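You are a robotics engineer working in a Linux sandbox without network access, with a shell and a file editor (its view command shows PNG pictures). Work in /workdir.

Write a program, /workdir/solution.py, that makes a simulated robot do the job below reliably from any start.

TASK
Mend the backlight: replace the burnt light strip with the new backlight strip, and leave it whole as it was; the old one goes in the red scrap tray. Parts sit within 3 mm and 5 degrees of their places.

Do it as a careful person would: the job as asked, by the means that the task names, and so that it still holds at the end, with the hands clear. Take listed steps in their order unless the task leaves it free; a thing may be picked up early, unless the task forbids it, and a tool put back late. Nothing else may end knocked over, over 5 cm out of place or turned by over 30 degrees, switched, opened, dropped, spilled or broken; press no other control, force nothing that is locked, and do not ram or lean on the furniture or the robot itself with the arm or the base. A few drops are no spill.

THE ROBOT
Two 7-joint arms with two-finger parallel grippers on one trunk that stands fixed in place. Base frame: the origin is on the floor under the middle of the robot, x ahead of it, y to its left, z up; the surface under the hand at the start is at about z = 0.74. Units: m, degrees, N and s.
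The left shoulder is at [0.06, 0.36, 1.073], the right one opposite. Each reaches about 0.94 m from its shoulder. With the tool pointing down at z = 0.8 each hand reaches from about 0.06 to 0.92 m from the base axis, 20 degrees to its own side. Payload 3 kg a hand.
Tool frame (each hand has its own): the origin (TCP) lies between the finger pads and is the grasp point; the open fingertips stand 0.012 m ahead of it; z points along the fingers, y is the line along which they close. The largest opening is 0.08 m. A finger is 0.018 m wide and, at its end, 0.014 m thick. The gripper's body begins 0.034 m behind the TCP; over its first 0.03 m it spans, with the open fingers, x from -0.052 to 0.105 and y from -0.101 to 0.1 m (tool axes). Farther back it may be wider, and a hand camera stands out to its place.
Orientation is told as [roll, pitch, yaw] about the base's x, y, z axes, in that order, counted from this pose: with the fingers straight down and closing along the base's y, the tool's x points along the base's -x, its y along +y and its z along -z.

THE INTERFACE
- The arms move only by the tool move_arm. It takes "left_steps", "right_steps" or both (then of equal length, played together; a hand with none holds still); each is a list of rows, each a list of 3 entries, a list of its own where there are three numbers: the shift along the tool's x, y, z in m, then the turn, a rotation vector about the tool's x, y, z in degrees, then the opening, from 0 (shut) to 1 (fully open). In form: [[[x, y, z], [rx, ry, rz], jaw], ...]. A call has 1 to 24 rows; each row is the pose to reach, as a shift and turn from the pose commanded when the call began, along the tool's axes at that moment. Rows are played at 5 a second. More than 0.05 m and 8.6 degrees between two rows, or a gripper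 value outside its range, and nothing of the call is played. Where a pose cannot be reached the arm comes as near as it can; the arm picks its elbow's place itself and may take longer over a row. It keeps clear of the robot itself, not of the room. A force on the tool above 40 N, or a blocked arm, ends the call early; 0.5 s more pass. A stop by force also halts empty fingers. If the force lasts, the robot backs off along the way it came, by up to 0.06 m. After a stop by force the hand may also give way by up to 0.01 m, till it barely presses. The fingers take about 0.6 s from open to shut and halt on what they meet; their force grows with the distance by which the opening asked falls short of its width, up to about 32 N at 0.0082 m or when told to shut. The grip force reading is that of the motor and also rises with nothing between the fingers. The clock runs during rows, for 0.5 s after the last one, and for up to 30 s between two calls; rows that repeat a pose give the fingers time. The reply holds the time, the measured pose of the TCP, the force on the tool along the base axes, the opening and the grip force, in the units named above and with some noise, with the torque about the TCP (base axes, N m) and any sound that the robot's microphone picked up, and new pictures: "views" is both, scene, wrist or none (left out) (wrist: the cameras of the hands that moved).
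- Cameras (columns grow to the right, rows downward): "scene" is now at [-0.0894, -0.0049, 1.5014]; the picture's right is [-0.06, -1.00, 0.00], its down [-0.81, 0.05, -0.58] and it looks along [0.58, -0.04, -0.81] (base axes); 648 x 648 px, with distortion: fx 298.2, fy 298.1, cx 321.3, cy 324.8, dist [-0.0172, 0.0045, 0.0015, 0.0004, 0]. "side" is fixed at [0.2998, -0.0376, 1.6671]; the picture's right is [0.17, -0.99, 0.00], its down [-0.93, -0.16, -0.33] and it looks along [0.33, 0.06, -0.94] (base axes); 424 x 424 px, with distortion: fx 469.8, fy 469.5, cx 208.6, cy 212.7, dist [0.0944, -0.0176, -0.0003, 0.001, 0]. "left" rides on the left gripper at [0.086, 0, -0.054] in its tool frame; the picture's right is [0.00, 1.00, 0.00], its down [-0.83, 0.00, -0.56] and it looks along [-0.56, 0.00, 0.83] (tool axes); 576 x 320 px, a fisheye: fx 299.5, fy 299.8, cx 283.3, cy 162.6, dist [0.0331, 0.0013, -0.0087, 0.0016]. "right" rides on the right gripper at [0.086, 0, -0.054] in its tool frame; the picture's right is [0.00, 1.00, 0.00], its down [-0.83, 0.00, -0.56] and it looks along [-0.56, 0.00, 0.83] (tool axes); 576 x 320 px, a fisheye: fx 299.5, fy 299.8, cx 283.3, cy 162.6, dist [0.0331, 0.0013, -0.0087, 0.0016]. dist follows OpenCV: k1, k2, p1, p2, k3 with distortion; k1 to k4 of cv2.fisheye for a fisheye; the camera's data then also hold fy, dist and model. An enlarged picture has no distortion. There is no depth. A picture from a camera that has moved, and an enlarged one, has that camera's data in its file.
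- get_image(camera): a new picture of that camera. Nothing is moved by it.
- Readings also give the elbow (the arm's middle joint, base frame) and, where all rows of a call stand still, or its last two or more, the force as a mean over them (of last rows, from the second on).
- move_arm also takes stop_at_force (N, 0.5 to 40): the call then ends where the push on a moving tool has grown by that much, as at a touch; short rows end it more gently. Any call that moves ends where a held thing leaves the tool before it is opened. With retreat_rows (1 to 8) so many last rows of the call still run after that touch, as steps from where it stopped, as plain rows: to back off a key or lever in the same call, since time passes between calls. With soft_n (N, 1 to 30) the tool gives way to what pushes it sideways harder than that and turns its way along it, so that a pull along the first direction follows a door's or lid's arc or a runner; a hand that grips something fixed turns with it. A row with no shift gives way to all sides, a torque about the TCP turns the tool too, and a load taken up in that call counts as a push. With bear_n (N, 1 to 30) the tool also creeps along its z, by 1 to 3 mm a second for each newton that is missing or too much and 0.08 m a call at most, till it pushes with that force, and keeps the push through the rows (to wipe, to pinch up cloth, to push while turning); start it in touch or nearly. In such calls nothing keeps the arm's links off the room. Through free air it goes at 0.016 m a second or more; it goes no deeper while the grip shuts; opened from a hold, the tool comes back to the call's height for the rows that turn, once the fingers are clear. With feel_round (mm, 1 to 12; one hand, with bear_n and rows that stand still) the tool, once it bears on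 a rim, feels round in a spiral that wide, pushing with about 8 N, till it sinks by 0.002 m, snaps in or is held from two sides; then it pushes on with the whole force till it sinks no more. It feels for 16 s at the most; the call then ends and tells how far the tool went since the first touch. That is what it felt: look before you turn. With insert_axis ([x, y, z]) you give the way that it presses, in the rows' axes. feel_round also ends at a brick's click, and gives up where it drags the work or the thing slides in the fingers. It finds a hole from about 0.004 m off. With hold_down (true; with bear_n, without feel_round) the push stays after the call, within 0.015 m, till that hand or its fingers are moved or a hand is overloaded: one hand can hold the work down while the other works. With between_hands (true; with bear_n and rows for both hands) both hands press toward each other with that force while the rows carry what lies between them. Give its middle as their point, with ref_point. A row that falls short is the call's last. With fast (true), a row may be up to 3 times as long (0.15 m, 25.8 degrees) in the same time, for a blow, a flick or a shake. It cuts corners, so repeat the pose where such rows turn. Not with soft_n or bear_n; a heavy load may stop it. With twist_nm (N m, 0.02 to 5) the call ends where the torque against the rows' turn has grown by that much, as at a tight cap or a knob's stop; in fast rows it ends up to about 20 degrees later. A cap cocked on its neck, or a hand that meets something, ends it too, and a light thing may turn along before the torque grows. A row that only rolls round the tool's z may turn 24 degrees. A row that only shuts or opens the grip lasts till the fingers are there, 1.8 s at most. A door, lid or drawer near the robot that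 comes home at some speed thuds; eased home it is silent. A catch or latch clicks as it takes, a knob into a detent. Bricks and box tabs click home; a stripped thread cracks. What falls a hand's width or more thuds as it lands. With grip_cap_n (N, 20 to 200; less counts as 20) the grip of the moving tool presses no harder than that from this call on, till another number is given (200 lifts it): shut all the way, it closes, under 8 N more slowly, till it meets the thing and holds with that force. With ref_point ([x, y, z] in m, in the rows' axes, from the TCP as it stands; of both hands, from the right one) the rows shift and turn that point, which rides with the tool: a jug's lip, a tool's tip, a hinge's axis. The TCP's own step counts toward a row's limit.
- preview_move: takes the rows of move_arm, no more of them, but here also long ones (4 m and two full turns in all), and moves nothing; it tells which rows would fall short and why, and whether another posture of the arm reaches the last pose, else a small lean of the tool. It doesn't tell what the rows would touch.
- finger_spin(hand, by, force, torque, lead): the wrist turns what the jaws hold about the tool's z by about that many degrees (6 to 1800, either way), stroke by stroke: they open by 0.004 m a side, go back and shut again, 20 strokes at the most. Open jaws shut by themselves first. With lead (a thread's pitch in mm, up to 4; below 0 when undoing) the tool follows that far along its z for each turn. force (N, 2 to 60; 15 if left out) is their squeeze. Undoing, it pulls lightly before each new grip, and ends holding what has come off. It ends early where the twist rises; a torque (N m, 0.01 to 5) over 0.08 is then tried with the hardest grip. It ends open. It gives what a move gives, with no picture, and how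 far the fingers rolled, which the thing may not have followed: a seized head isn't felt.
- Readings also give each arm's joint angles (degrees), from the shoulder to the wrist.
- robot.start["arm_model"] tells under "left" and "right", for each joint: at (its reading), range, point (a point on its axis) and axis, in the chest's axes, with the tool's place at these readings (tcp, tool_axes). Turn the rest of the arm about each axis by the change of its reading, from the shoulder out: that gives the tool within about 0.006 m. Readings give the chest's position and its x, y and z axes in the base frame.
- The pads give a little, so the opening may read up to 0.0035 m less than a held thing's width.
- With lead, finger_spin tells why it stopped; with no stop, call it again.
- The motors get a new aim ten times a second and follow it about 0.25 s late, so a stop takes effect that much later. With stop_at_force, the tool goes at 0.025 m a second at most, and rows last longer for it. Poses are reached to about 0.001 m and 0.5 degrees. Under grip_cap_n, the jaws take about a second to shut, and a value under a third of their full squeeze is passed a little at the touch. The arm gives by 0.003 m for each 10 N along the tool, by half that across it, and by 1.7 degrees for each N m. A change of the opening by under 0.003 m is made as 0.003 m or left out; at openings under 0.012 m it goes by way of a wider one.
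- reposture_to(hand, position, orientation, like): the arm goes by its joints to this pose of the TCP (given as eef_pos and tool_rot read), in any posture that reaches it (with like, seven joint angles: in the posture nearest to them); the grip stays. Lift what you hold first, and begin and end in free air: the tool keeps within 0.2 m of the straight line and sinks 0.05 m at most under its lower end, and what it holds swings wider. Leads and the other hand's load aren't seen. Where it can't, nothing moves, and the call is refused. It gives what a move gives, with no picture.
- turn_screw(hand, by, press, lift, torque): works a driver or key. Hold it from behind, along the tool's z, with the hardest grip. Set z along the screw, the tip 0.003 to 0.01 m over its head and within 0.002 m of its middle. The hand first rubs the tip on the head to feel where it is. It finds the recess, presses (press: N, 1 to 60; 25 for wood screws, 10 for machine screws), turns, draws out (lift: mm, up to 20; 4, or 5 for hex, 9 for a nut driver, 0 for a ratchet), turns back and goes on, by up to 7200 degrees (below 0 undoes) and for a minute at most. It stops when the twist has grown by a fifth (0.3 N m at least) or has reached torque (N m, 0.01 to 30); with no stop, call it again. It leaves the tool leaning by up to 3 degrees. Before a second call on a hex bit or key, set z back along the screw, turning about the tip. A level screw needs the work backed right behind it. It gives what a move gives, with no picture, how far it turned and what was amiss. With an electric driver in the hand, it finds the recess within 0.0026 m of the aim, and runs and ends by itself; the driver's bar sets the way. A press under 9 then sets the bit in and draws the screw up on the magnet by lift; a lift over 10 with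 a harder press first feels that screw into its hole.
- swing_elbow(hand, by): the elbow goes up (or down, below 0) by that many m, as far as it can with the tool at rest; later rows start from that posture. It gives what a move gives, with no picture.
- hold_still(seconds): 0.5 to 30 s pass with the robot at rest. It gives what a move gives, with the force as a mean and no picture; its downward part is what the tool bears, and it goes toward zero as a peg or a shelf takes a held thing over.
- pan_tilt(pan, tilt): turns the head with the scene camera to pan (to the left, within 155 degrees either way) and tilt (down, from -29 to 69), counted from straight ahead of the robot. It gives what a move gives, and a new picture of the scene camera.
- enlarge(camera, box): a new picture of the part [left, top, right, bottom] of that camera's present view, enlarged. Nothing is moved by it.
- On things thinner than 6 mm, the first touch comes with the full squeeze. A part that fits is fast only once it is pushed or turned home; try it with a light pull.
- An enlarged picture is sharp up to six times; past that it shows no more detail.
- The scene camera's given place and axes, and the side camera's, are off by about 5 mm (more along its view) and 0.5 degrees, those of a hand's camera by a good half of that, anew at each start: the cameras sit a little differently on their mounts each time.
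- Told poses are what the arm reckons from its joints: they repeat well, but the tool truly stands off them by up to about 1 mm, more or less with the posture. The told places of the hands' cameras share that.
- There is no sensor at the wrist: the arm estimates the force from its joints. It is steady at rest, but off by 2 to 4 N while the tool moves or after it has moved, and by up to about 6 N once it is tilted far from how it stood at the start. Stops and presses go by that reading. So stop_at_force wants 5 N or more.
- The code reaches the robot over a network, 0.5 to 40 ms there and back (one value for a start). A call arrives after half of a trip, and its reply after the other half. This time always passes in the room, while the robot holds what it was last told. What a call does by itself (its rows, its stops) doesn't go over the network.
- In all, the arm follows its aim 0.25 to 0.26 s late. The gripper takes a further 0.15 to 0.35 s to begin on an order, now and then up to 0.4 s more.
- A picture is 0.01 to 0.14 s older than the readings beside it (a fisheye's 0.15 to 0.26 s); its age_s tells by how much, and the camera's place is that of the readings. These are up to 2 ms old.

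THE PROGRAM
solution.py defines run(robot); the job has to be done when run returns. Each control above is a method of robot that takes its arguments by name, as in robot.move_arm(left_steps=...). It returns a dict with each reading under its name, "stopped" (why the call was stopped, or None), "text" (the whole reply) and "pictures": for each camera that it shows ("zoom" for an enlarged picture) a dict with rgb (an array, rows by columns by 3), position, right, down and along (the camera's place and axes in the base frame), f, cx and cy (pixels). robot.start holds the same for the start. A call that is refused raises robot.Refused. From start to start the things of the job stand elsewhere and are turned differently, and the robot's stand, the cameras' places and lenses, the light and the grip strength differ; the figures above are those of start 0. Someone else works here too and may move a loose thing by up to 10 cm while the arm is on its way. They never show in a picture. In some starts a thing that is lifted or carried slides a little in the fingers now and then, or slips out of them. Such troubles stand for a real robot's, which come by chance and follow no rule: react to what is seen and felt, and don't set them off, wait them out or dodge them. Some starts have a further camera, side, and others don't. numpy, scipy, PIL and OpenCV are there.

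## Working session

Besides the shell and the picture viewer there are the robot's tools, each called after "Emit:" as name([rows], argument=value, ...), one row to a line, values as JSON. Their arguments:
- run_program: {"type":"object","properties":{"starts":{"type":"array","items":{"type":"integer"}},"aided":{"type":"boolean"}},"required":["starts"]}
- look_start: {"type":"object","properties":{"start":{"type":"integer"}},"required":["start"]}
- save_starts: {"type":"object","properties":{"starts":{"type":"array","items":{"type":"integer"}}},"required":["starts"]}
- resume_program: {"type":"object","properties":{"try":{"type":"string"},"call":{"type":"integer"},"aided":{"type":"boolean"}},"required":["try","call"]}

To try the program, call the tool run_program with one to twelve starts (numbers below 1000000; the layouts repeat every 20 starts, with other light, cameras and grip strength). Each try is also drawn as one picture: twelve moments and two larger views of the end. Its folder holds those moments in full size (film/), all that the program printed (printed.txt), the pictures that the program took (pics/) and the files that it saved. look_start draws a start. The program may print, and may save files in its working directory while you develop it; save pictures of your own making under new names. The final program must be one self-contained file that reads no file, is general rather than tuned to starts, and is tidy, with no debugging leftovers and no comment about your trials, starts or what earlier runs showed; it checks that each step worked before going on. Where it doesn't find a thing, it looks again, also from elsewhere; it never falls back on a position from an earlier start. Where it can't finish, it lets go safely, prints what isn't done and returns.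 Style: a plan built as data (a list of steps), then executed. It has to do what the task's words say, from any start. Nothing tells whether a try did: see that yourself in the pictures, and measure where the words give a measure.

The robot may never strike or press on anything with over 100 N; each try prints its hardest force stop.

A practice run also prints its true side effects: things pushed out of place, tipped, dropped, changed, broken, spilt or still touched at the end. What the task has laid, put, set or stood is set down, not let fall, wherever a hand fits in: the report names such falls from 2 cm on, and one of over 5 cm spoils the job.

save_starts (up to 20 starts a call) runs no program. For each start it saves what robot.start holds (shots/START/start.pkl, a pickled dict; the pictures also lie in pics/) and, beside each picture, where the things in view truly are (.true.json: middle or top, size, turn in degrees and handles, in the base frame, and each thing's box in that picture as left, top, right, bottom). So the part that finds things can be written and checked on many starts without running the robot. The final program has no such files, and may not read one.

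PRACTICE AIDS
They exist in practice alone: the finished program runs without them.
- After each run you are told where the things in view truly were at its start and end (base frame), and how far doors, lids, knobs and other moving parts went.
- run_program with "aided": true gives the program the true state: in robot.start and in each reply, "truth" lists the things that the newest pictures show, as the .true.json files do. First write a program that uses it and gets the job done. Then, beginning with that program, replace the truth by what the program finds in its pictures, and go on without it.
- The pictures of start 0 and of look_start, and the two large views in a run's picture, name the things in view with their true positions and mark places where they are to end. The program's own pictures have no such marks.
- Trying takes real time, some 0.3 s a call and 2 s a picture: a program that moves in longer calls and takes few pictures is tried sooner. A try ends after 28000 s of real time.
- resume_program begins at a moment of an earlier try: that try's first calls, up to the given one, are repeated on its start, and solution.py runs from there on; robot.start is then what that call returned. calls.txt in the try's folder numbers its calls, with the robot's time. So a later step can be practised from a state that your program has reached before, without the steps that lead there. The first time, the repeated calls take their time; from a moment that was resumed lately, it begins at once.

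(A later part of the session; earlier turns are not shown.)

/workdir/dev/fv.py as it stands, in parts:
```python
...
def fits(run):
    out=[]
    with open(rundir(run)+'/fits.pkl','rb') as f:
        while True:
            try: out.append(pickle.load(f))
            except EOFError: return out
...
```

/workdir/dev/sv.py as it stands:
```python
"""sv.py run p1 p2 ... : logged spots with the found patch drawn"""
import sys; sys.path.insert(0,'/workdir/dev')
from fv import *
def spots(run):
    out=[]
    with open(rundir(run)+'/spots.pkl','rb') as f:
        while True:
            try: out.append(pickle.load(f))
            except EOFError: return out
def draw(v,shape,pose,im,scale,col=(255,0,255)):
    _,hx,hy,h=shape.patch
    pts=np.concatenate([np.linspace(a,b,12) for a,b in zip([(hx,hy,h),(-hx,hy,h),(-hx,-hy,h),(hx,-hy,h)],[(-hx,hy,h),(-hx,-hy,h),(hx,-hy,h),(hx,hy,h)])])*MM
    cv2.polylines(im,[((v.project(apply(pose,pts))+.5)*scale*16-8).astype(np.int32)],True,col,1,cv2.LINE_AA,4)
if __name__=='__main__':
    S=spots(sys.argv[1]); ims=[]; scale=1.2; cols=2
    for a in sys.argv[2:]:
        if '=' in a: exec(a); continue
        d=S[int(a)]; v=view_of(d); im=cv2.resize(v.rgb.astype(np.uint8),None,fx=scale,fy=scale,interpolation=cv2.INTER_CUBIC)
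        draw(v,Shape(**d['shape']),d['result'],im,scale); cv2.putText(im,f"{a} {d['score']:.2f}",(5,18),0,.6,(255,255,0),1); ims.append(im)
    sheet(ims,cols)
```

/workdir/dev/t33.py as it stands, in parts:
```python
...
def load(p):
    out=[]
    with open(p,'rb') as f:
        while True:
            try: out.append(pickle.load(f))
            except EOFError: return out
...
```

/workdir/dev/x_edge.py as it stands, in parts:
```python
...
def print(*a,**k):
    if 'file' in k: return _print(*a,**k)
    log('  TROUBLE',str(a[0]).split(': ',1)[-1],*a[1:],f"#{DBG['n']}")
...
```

Emit:
run_program(starts=[2,9,14,16], aided=true)

```text
start 2: the program ran to its end; ended at 1306 s after 955 calls; force stops 2, the hardest at 40 N; side effects: none; picture: runs/042_start2/film.png
truly, at the start (base frame, m): new backlight strip middle [0.467, 0.185, 0.763], turned 0.0 degrees; framed diffuser middle [0.497, -0.04, 0.782], turned -90.0 degrees; long rim bar middle [0.406, -0.04, 0.786], turned -90.0 degrees; long rim bar middle [0.588, -0.04, 0.786], turned -90.0 degrees; short rim bar middle [0.497, 0.111, 0.786], turned -90.0 degrees; short rim bar middle [0.497, -0.191, 0.786], turned -90.0 degrees; backlight scrap top [0.467, 0.295, 0.752], turned -90.0 degrees; leaflet middle [0.756, -0.128, 0.873], turned -88.0 degrees; red scrap tray middle [0.467, 0.295, 0.759], turned -90.0 degrees; backlight pan middle [0.497, -0.04, 0.768], turned -90.0 degrees; repair board middle [0.467, -0.07, 0.749], turned -90.0 degrees; yellow cloth middle [0.67, 0.534, 0.76], its own corners [[0.577, 0.603, 0.741], [0.612, 0.502, 0.741], [0.733, 0.439, 0.741], [0.663, 0.62, 0.758]], 22% lying open
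truly, at the end (base frame, m): new backlight strip middle [0.467, 0.185, 0.763], turned 0.0 degrees; framed diffuser middle [0.5, -0.041, 0.782], turned -90.0 degrees; long rim bar middle [0.408, -0.04, 0.786], turned -90.0 degrees; long rim bar middle [0.591, -0.041, 0.786], turned -90.0 degrees; short rim bar middle [0.5, 0.111, 0.786], turned -90.0 degrees; short rim bar middle [0.499, -0.192, 0.786], turned -90.0 degrees; backlight scrap top [0.467, 0.295, 0.752], turned -90.0 degrees; red scrap tray middle [0.467, 0.295, 0.759], turned -90.0 degrees; white lead plug middle [0.596, -0.593, 0.752], turned 0.0 degrees; repair board middle [0.467, -0.07, 0.749], turned -90.0 degrees; grey lead plug middle [0.583, -0.653, 0.752], turned -2.0 degrees; yellow cloth middle [0.67, 0.534, 0.76], its own corners [[0.577, 0.603, 0.741], [0.612, 0.502, 0.741], [0.733, 0.439, 0.741], [0.663, 0.62, 0.758]], 22% lying open; backlight pan middle [0.499, -0.04, 0.768], turned -90.0 degrees; leaflet middle [0.756, -0.128, 0.873], turned -88.0 degrees; lead board middle [0.69, -0.648, 0.744], turned -90.0 degrees

start 9: the program ran to its end; ended at 983 s after 691 calls; force stops 1, the hardest at 40 N; side effects: none; picture: runs/042_start9/film.png
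truly, at the start (base frame, m): new backlight strip middle [0.517, 0.135, 0.763], turned 0.0 degrees; framed diffuser middle [0.547, -0.09, 0.782], turned -90.0 degrees; long rim bar middle [0.456, -0.09, 0.786], turned -90.0 degrees; long rim bar middle [0.638, -0.09, 0.786], turned -90.0 degrees; short rim bar middle [0.547, 0.061, 0.786], turned -90.0 degrees; short rim bar middle [0.547, -0.241, 0.786], turned -90.0 degrees; backlight scrap top [0.517, 0.245, 0.752], turned -90.0 degrees; backlight pan middle [0.547, -0.09, 0.768], turned -90.0 degrees; repair board middle [0.517, -0.12, 0.749], turned -90.0 degrees; red scrap tray middle [0.517, 0.245, 0.759], turned -90.0 degrees; leaflet middle [0.842, -0.119, 0.873], turned -88.0 degrees; yellow cloth middle [0.72, 0.484, 0.76], its own corners [[0.627, 0.554, 0.741], [0.662, 0.452, 0.741], [0.782, 0.389, 0.741], [0.713, 0.57, 0.758]], 22% lying open
truly, at the end (base frame, m): new backlight strip middle [0.517, 0.135, 0.763], turned 0.0 degrees; framed diffuser middle [0.55, -0.091, 0.782], turned -90.0 degrees; long rim bar middle [0.458, -0.091, 0.786], turned -90.0 degrees; long rim bar middle [0.641, -0.091, 0.786], turned -90.0 degrees; short rim bar middle [0.55, 0.06, 0.786], turned -90.0 degrees; short rim bar middle [0.55, -0.242, 0.786], turned -90.0 degrees; backlight scrap top [0.517, 0.245, 0.752], turned -90.0 degrees; red scrap tray middle [0.517, 0.245, 0.759], turned -90.0 degrees; white lead plug middle [0.646, -0.643, 0.752], turned 0.0 degrees; repair board middle [0.517, -0.12, 0.749], turned -90.0 degrees; grey lead plug middle [0.634, -0.703, 0.752], turned -2.0 degrees; yellow cloth middle [0.72, 0.484, 0.76], its own corners [[0.627, 0.554, 0.741], [0.662, 0.452, 0.741], [0.782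, 0.389, 0.741], [0.713, 0.57, 0.758]], 22% lying open; backlight pan middle [0.55, -0.091, 0.768], turned -90.0 degrees; blue lead plug middle [0.604, -0.758, 0.752], turned -4.0 degrees; lead board middle [0.74, -0.698, 0.744], turned -90.0 degrees; grey lead middle [0.74, -0.703, 0.751]

start 14: the program ran to its end; ended at 692 s after 470 calls; force stops 1, the hardest at 40 N; side effects: none; picture: runs/042_start14/film.png
truly, at the start (base frame, m): new backlight strip middle [0.617, 0.035, 0.763], turned 0.0 degrees; framed diffuser middle [0.647, -0.19, 0.782], turned -90.0 degrees; long rim bar middle [0.556, -0.19, 0.786], turned -90.0 degrees; long rim bar middle [0.738, -0.19, 0.786], turned -90.0 degrees; short rim bar middle [0.647, -0.039, 0.786], turned -90.0 degrees; short rim bar middle [0.647, -0.341, 0.786], turned -90.0 degrees; backlight scrap top [0.617, 0.145, 0.752], turned -90.0 degrees; red scrap tray middle [0.617, 0.145, 0.759], turned -90.0 degrees; repair board middle [0.617, -0.22, 0.749], turned -90.0 degrees; backlight pan middle [0.647, -0.19, 0.768], turned -90.0 degrees; yellow cloth middle [0.82, 0.384, 0.76], its own corners [[0.727, 0.453, 0.741], [0.762, 0.352, 0.741], [0.883, 0.289, 0.741], [0.813, 0.47, 0.758]], 22% lying open
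truly, at the end (base frame, m): new backlight strip middle [0.617, 0.035, 0.763], turned 0.0 degrees; framed diffuser middle [0.65, -0.193, 0.782], turned -90.0 degrees; long rim bar middle [0.559, -0.193, 0.786], turned -90.0 degrees; long rim bar middle [0.742, -0.193, 0.786], turned -90.0 degrees; short rim bar middle [0.651, -0.042, 0.786], turned -90.0 degrees; short rim bar middle [0.65, -0.344, 0.786], turned -90.0 degrees; backlight scrap top [0.617, 0.145, 0.752], turned -90.0 degrees; red scrap tray middle [0.617, 0.145, 0.759], turned -90.0 degrees; white lead plug middle [0.746, -0.743, 0.752], turned 0.0 degrees; repair board middle [0.617, -0.22, 0.749], turned -90.0 degrees; grey lead plug middle [0.733, -0.803, 0.752], turned -2.0 degrees; white lead middle [0.84, -0.743, 0.751]; yellow cloth middle [0.82, 0.384, 0.76], its own corners [[0.727, 0.453, 0.741], [0.762, 0.352, 0.741], [0.883, 0.289, 0.741], [0.813, 0.47, 0.758]], 22% lying open; backlight pan middle [0.65, -0.193, 0.768], turned -90.0 degrees; blue lead plug middle [0.703, -0.858, 0.752], turned -4.0 degrees; lead board middle [0.84, -0.798, 0.744], turned -90.0 degrees

start 16: the program ran to its end; ended at 1462 s after 1110 calls; force stops 3, the hardest at 40 N; side effects: none; picture: runs/042_start16/film.png
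truly, at the start (base frame, m): new backlight strip middle [0.567, 0.085, 0.763], turned 0.0 degrees; framed diffuser middle [0.597, -0.14, 0.782], turned -90.0 degrees; long rim bar middle [0.506, -0.14, 0.786], turned -90.0 degrees; long rim bar middle [0.688, -0.14, 0.786], turned -90.0 degrees; short rim bar middle [0.597, 0.011, 0.786], turned -90.0 degrees; short rim bar middle [0.597, -0.291, 0.786], turned -90.0 degrees; backlight scrap top [0.567, 0.195, 0.752], turned -90.0 degrees; repair board middle [0.567, -0.17, 0.749], turned -90.0 degrees; red scrap tray middle [0.567, 0.195, 0.759], turned -90.0 degrees; backlight pan middle [0.597, -0.14, 0.768], turned -90.0 degrees; leaflet middle [0.859, -0.193, 0.873], turned -94.0 degrees; yellow cloth middle [0.77, 0.434, 0.76], its own corners [[0.677, 0.503, 0.741], [0.712, 0.402, 0.741], [0.833, 0.339, 0.741], [0.763, 0.52, 0.758]], 22% lying open
truly, at the end (base frame, m): new backlight strip middle [0.567, 0.085, 0.763], turned 0.0 degrees; framed diffuser middle [0.598, -0.139, 0.782], turned -90.0 degrees; long rim bar middle [0.507, -0.138, 0.786], turned -90.0 degrees; long rim bar middle [0.69, -0.14, 0.786], turned -90.0 degrees; short rim bar middle [0.6, 0.012, 0.786], turned -90.0 degrees; short rim bar middle [0.597, -0.29, 0.786], turned -91.0 degrees; backlight scrap top [0.567, 0.195, 0.752], turned -90.0 degrees; red scrap tray middle [0.567, 0.195, 0.759], turned -90.0 degrees; white lead plug middle [0.696, -0.693, 0.752], turned 0.0 degrees; repair board middle [0.567, -0.17, 0.749], turned -90.0 degrees; grey lead plug middle [0.683, -0.753, 0.752], turned -2.0 degrees; backlight pan middle [0.599, -0.139, 0.768], turned -90.0 degrees; yellow cloth middle [0.77, 0.434, 0.76], its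 own corners [[0.677, 0.503, 0.741], [0.712, 0.402, 0.741], [0.833, 0.339, 0.741], [0.763, 0.52, 0.758]], 22% lying open; blue lead plug middle [0.653, -0.808, 0.752], turned -4.0 degrees; leaflet middle [0.859, -0.193, 0.873], turned -94.0 degrees; lead board middle [0.79, -0.748, 0.744], turned -90.0 degrees
```

```bash
cd /workdir && python lg.py 042 | cut -c1-2600
```

```text
##### runs/042_start14
 | surve  | calib r | calib l | find_  | -rrb | -lrb <DROP [-217,90,0] -3 #137 > <G [([-217,91,-8],-3)> <TRUE [-216,90,-8] h 12 177.0 tilt 0 > <GR 0.0 -0.00 low 5.4 > | -nrb <DROP [-215,-42,0] -3 #214 > <G [([-214,-42,-8],-3)> <TRUE [-215,-42,-8] h 12 -93.0 tilt 0 > <GR 0.0 0.00 low 6.4 > | -frb <#282 40Nl> <DROP [-217,-9,0] -1 #296 > <G [([-215,-10,-8],-2)> <TRUE [-216,-10,-8] h 12 -92.0 tilt 0 > <GR 0.0 0.00 low 6.1 > | +frb t1.3 | +nrb t1.7 | +lrb t1.8 | +rrb t1.2 | finis  END 692.1 
##### runs/042_start16
 | surve  | calib r | calib l | find_  | -rrb | -lrb <DROP [-217,90,0] -2 #139 > <G [([-219,91,-8],-2)> <TRUE [-218,91,-9] h 12 178.0 tilt 0 > <GR 45.0 -0.00 low 5.6 > | -nrb <DROP [-205,-42,0] -1 #219 > <G [([-230,-43,-8],-2)> <TRUE [-227,-40,-8] h 12 -92.0 tilt 180 > <GR 30.0 0.00 low -0.3 > <#248 40Nr> | -frb <DROP [-203,-9,0] -4 #284 > <G [([-232,-11,-8],-3)> <TRUE [-230,-6,-8] h 12 -93.0 tilt 180 > <GR 0.0 -0.00 low -0.9 > <#300 40Nr> | +frb t9.1 t8.8 t8.7 t8.5 <does not go into its seat. #381 > <G [([9,2,29],0)> <TRUE [9,2,29] h 12 -90.0 tilt 90 > <GR -0.0 -0.00 low -1.6 > <#420 40Nr> <#421 left the tool> <row 2 (right hand): held thing left tool #421> <G [([-181,-29,0],0)> <TRUE [-181,-30,0] h 12 -90.0 tilt 90 > <GR 0.0 -0.00 low -1.4 > t9.7 t9.8 t9.8 t10.0 <does not go into its seat. #518 > <STOCK>  <G [([19,2,29],0)> <TRUE [19,2,29] h 12 -91.0 tilt 90 > <GR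 0.0 0.00 low -1.6 > t10.1 t10.1 t10.1 t10.4 <does not go into its seat. #626 > <G [([18,3,29],0)> <TRUE [19,3,29] h 12 -90.0 tilt 90 > <GR -0.0 -0.00 low -1.7 > <is not where it was. #661 > <G [([-182,-29,0],0)> <TRUE [-182,-30,0] h 12 -90.0 tilt 90 > <GR 0.0 -0.00 low -1.5 > t9.7 t9.6 t9.5 t9.9 <does not go into its seat. #758 > <G [([5,2,29],0)> <TRUE [6,2,29] h 12 -90.0 tilt 0 > <GR -0.0 0.00 low -1.6 > t2.2 | +nrb t8.9 t8.8 t8.8 t8.3 <does not go into its seat. #881 > <G [([7,3,29],0)> <TRUE [8,2,29] h 12 -90.0 tilt 90 > <GR 0.0 0.00 low -1.6 > t10.1 t10.1 t10.0 t9.9 <does not go into its seat. #976 > <G [([6,1,29],0)> <TRUE [7,1,29] h 12 -90.0 tilt 0 > <GR 0.0 0.00 low -1.7 > t1.6 | +lrb t1.7 | +rrb t1.5 | finis  END 1461.9
##### runs/042_start2
 | surve  | calib r | calib l | find_  | -rrb | -lrb <DROP [-203,90,0] 2 #128 > <G [([-231,87,-8],0)> <TRUE [-229,90,-9] h 12 0.0 tilt 180 > <GR 0.0 -0.00 low -1.5 > | -nrb <#185 40Nl> <DROP [-209,-42,0] 3 #199 > <G [([-216,-43,-8],2)> <TRUE [-218,-43,-8] h 12 -88.0 tilt 90 > <GR -0.0 0.00 low 5.9 > | -frb <#278 40Nl> <DROP [-220,-9,0] -2 #292 > <G [([-219,-9,-8],-2)> <TRUE [-220,-9,-8] h 12 -92.0 tilt 0 > <GR 0.0 0.00 low 5.9 > | +frb t1.6 | +nrb t9.4 t9.5 t9.9 t9.7 <does not go into its seat. #437 > <G [([7,3,29],0)> <TRUE [8,2,29] h 12 -90.0 tilt 0 > <GR 0.0 0.00 low -1.7 > t3.8 | +lrb t10.1 t8.8 t9.9 t8.5 <does not go into its seat. #563 > <G [([1,10,29],90)> <TRUE [3,10,28] h 12 -146.0 tilt 90 > <GR 0.0 -0.00 low -1.2 > t9.8 t9.7 t9.7 t9.5 <does not go into its seat. #662 > <G [([2,-2,29],90)> <TRUE [3,-2,28] h 12 -146.0 tilt 90 > <GR 0.0 0.00 low -1.3 > t11.1 t10.9 t10.6 t10.3 <does not go into its seat. #758 > <STOCK > <G [([-106,-390,0],0)> <TRUE [-105,-391,-1] h 12 0.0 tilt 0 > <G [([-1,6,29],89)> <TRUE [4,6,28] h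 12 -139.0 tilt 90 > <GR -0.0 -0.00 low -1.2 > t10.3 t9.8 t9.8 t9.9 <does not go into its seat. #858 > <G [([0,9,29],90)> <TRUE [4,9,28] h 12 -90.0 tilt 0 > <GR 0.0 0.00 low -2.2 > t1.7 | +rrb t1.9 | finis  END 1306.1
##### runs/042_start9
 | surve  | calib r | calib l | find_  | -rrb | -lrb <DROP [-219,90,0] -4 #132 > <G [([-219,92,-8],-4)> <TRUE [-219,90,-8] h 12 176.0 tilt 0 > <GR 0.0 0.00 low 5.8 > | -nrb <DROP [-212,-42,0] -2 #214 > <G [([-212,-43,-8],-2)> <TRUE [-212,-42,-8] h 12 -92.0 tilt 0 > <GR 0.0 0.00 low 5.9 > | -frb <#279 40Nl> <DROP [-206,-9,0] 3 #293 > <G [([-221,-9,-8],2)> <TRUE [-219,-9,-8] h 12 -88.0 tilt 90 > <GR -0.0 0.00 low 5.9 > | +frb t9.6 t9.7 t10.0 t9.7 <does not go into its seat. #400 > <G [([19,0,29],1)> <TRUE [20,1,29] h 12 -89.0 tilt 90 > <GR 0.0 -0.00 low -1.2 > t9.8 t9.5 t9.6 t9.7 <does not go into its seat. #494 > <G [([7,0,29],-1)> <TRUE [8,1,29] h 12 -91.0 tilt 0 > <GR -0.0 -0.00 low -1.5 > t1.9 | +nrb t1.8 | +lrb t1.4 | +rrb <is not where it was. #624 > <G [([-57,-349,0],-2)> <TRUE [-56,-347,0] h 12 -2.0 tilt 0 > <GR -0.0 -0.00 low -1.4 > t1.9 | finis  END 983.0 
```

```bash
cd /workdir; ls pics v start0/pics | head -80
```

```text
pics:

start0/pics:
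000_left.json
000_left.png
000_right.json
000_right.png
000_scene.json
000_scene.png
000_side.json
000_side.png

v:
a.png
all.png
b.png
```

```bash
cd /workdir && cp -r src src_v10 && cat src/*.py > /tmp/f.py && python -m pyflakes /tmp/f.py; python -m pycodestyle --max-line-length=120 /tmp/f.py 2>/dev/null | head; for f in src/*.py; do awk -v f=$f 'length>120{print f":"NR": "length": "$0}' $f; done; python - <<'E'
import ast,re
s=open('/tmp/f.py').read(); t=ast.parse(s)
names=set()
for n in ast.walk(t):
    if isinstance(n,(ast.FunctionDef,ast.ClassDef)): names.add(n.name)
    if isinstance(n,ast.Name) and isinstance(n.ctx,ast.Store): names.add(n.id)
    if isinstance(n,ast.Attribute) and isinstance(n.ctx,ast.Store): names.add(n.attr)
    if isinstance(n,ast.arg): names.add(n.arg)
print([n for n in names if len(re.findall(r'\b'+n+r'\b',s))<2])
E
```

```text
src/b_shapes.py:119: 126:               [corners(box(8.5, -132, 132, 0, 2))] + [disc(1.6, 6.9, y) for y in LENSES] + [disc(2.1, 2.05, y) for y in PINS])
src/b_shapes.py:122: 128: MAT = Shape([box(2, -230, 170, -8, -7.7, -206)], (['black'], 2, 200, 0))           # the middle of what sticks out from under it
src/d_fit.py:22: 125:         self.points, steps, self.signed, self.void = rows[seen, :3], rows[seen, 3:6], rows[seen, 6:] != 0, rows[seen, 6:] < 0
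src/d_fit.py:78: 125:         steps = np.stack(np.meshgrid(*[np.linspace(-2 * s, 2 * s, 2 * n + 1) if n else [0] for s, n in zip(spread, counts)]),
src/d_fit.py:128: 126:         return np.concatenate([0.3 * e.weights * (e.misses(a) - e.misses(b)) for e, a, b in zip(edges, seen_as, poses)] + [x])
src/e_spot.py:6: 126: COLOURS = dict(board=(0, 0, 0), shade=(0, 0, -0.5), table=(0.15, 0.29, 0.2), grey=(0.32, 0.13, 0.1), white=(0.33, 0.11, 0.78),
src/e_spot.py:20: 122:     distances = np.dstack([(tones - np.float32(colour)) ** 2 @ np.float32([100, 100, 11]) for colour in palette.values()])
src/e_spot.py:71: 121:     """The pixels, four to each of the picture's, of the blue patch that is nearest to a point; None if there is none."""
src/f_arm.py:80: 124:             rows = [[(way[:3] * share).tolist(), (way[3:] * share / DEG).tolist(), self.opening / 0.08] for share in shares]
src/f_arm.py:98: 132:         return [self.pose @ nudge(back * length / norm(back[:3])) for length in (0.01, 0.02, 0.03, 0.04) if length < norm(back[:3])]
src/g_job.py:25: 127: LONG = Kind(LONG_BAR, (0.01, 0.014), 0.009, 0.0065, 38, frame(0.08, 0, -0.06), ACROSS, spread_of(0.5, 0.1, 0.3, 1.5, 0.5, 0.2))
src/g_job.py:28: 126: LIGHT = Kind(STRIP, (0.0145, 0.0185), 0.008, 0.003, 0, frame(0.02, 0, -0.05), AROUND, spread_of(0.8, 1.5, 1.5, 1.5, 0.5, 0.5))
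src/g_job.py:66: 123: SOLES = np.array([(x, y, 12 - (abs(y) > 28) * (16 + (abs(y) - 28) / 0.6))       # their underside, and the gap between them
src/g_job.py:87: 127:         self.diffuser = Part('diffuser', SHEET, right, grip_for(right, -0.0895, 0, 0.0152), frame(z=0.027), frame(0.04, -0.34))
src/g_job.py:297: 125:             pose = frame(x, y, min(ground, self.board + 0.016), yaw_of(self.bench) if tip is None else (tip + 90) % 180 - 90)
src/g_job.py:438: 129:         """Grip a loose part, or slide it clear if the fingers have no room. One that was astray stays so till it is set down."""
src/g_job.py:470: 129:             held, slid = (self.fit_part(part, view, raised(self.place_of(part), -slide), part.kind.play) for slide in (0, 0.005))
src/g_job.py:571: 121:             return entered and arm.width < width + 0.0002       # one that is caught at its far side pries the jaws apart
src/g_job.py:682: 123:         if fit(self.carry(part, goal), [(TRAY, np.eye(4))], self.tray, spread_of(3, 3, 1, 0.1, 1), self.placed())[1] < 0.5:
src/g_job.py:726: 121:         """Note a part that has snapped on or left the fingers, and take the hands that carry nothing out of the work."""
src/g_job.py:735: 126:         idle = [arm for arm in self.link.arms if not any(part.arm is arm and part.in_hand is not None for part in self.parts)]
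['run']
python3.13: No module named pyflakes
```

```bash
cd /workdir && grep -l CRASH runs/0[3-4]*/log.txt; ls runs/040_start41; for d in runs/040_* runs/033_*; do echo -n "$d "; grep -m3 "spot \(pan\|tray\|strip\)" $d/log.txt | sed 's/.*spot \([a-z]*\).* s=\([0-9.]*\).*/\1 \2/' | tr '\n' ' '; grep "  pan [lr]" $d/log.txt | wc -l; done
```

```text
runs/030_start1/log.txt
runs/035_start1/log.txt
runs/035_start2/log.txt
runs/035_start3/log.txt
runs/035_start4/log.txt
calls.txt
caps.pkl
film
film.png
fits.pkl
log.txt
moves.pkl
pics
printed.txt
solution.py
spots.pkl
trace.txt
runs/040_start41 pan 0.83 tray 0.85 strip 0.71 27
runs/040_start42 pan 0.86 tray 0.80 strip 0.79 27
runs/040_start43 pan 0.84 tray 0.84 strip 0.69 27
runs/040_start44 pan 0.89 tray 0.82 strip 0.74 27
runs/040_start45 pan 0.88 tray 0.86 strip 0.80 26
runs/040_start46 pan 0.87 tray 0.82 strip 0.80 26
runs/040_start47 pan 0.85 tray 0.85 strip 0.75 26
runs/040_start48 pan 0.88 tray 0.79 strip 0.76 27
runs/040_start49 pan 0.83 tray 0.90 strip 0.79 6
runs/040_start50 pan 0.85 tray 0.86 strip 0.75 27
runs/033_start31 pan 0.82 tray 0.90 strip 0.65 27
runs/033_start32 pan 0.88 tray 0.75 strip 0.78 30
runs/033_start33 pan 0.87 tray 0.85 strip 0.77 26
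runs/033_start34 pan 0.86 tray 0.85 strip 0.68 26
runs/033_start35 pan 0.79 tray 0.94 strip 0.77 20
runs/033_start36 pan 0.84 tray 0.87 strip 0.65 27
runs/033_start37 pan 0.86 tray 0.90 strip 0.80 28
runs/033_start38 pan 0.86 tray 0.84 strip 0.75 26
runs/033_start39 pan 0.85 tray 0.86 strip 0.74 27
runs/033_start40 pan 0.83 tray 0.92 strip 0.64 23
```

```bash
cd /workdir && cat dev/ed.py; python - <<'E'
import sys; sys.path.insert(0,'dev')
from sv import *
import pickle,glob
for d in sorted(glob.glob('runs/040_*')):
    L=[]
    with open(d+'/fits.pkl','rb') as f:
        while True:
            try: e=pickle.load(f)
            except EOFError: break
            t=[t for t in e['truth'] if t['name']=='backlight pan']
            if t: L.append(t[0]['centre'][:2]+[t[0]['yaw']*1e-3])
    print(d,np.round((np.array(L[-1])-L[0])*1e3))
E
```

```text
def sub(f,a,b):
    f='/workdir/src/'+f; s=open(f).read(); assert s.count(a)==1,(f,a[:60],s.count(a)); open(f,'w').write(s.replace(a,b))
def between(f,a,b,new):
    """replace from the start of a up to (not including) b"""
    f='/workdir/src/'+f; s=open(f).read(); assert s.count(a)==1,(f,a,s.count(a)); i=s.index(a); j=s.index(b,i+1); open(f,'w').write(s[:i]+new+s[j:])
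runs/040_start41 [3. 0. 0.]
runs/040_start42 [1. 0. 0.]
runs/040_start43 [ 2.  0. -1.]
runs/040_start44 [ 2. -1.  0.]
runs/040_start45 [ 1. -1.  0.]
runs/040_start46 [1. 0. 0.]
runs/040_start47 [ 4. -1.  0.]
runs/040_start48 [ 0. -2.  0.]
runs/040_start49 [ 1. -1.  0.]
runs/040_start50 [ 2. -2.  0.]
```

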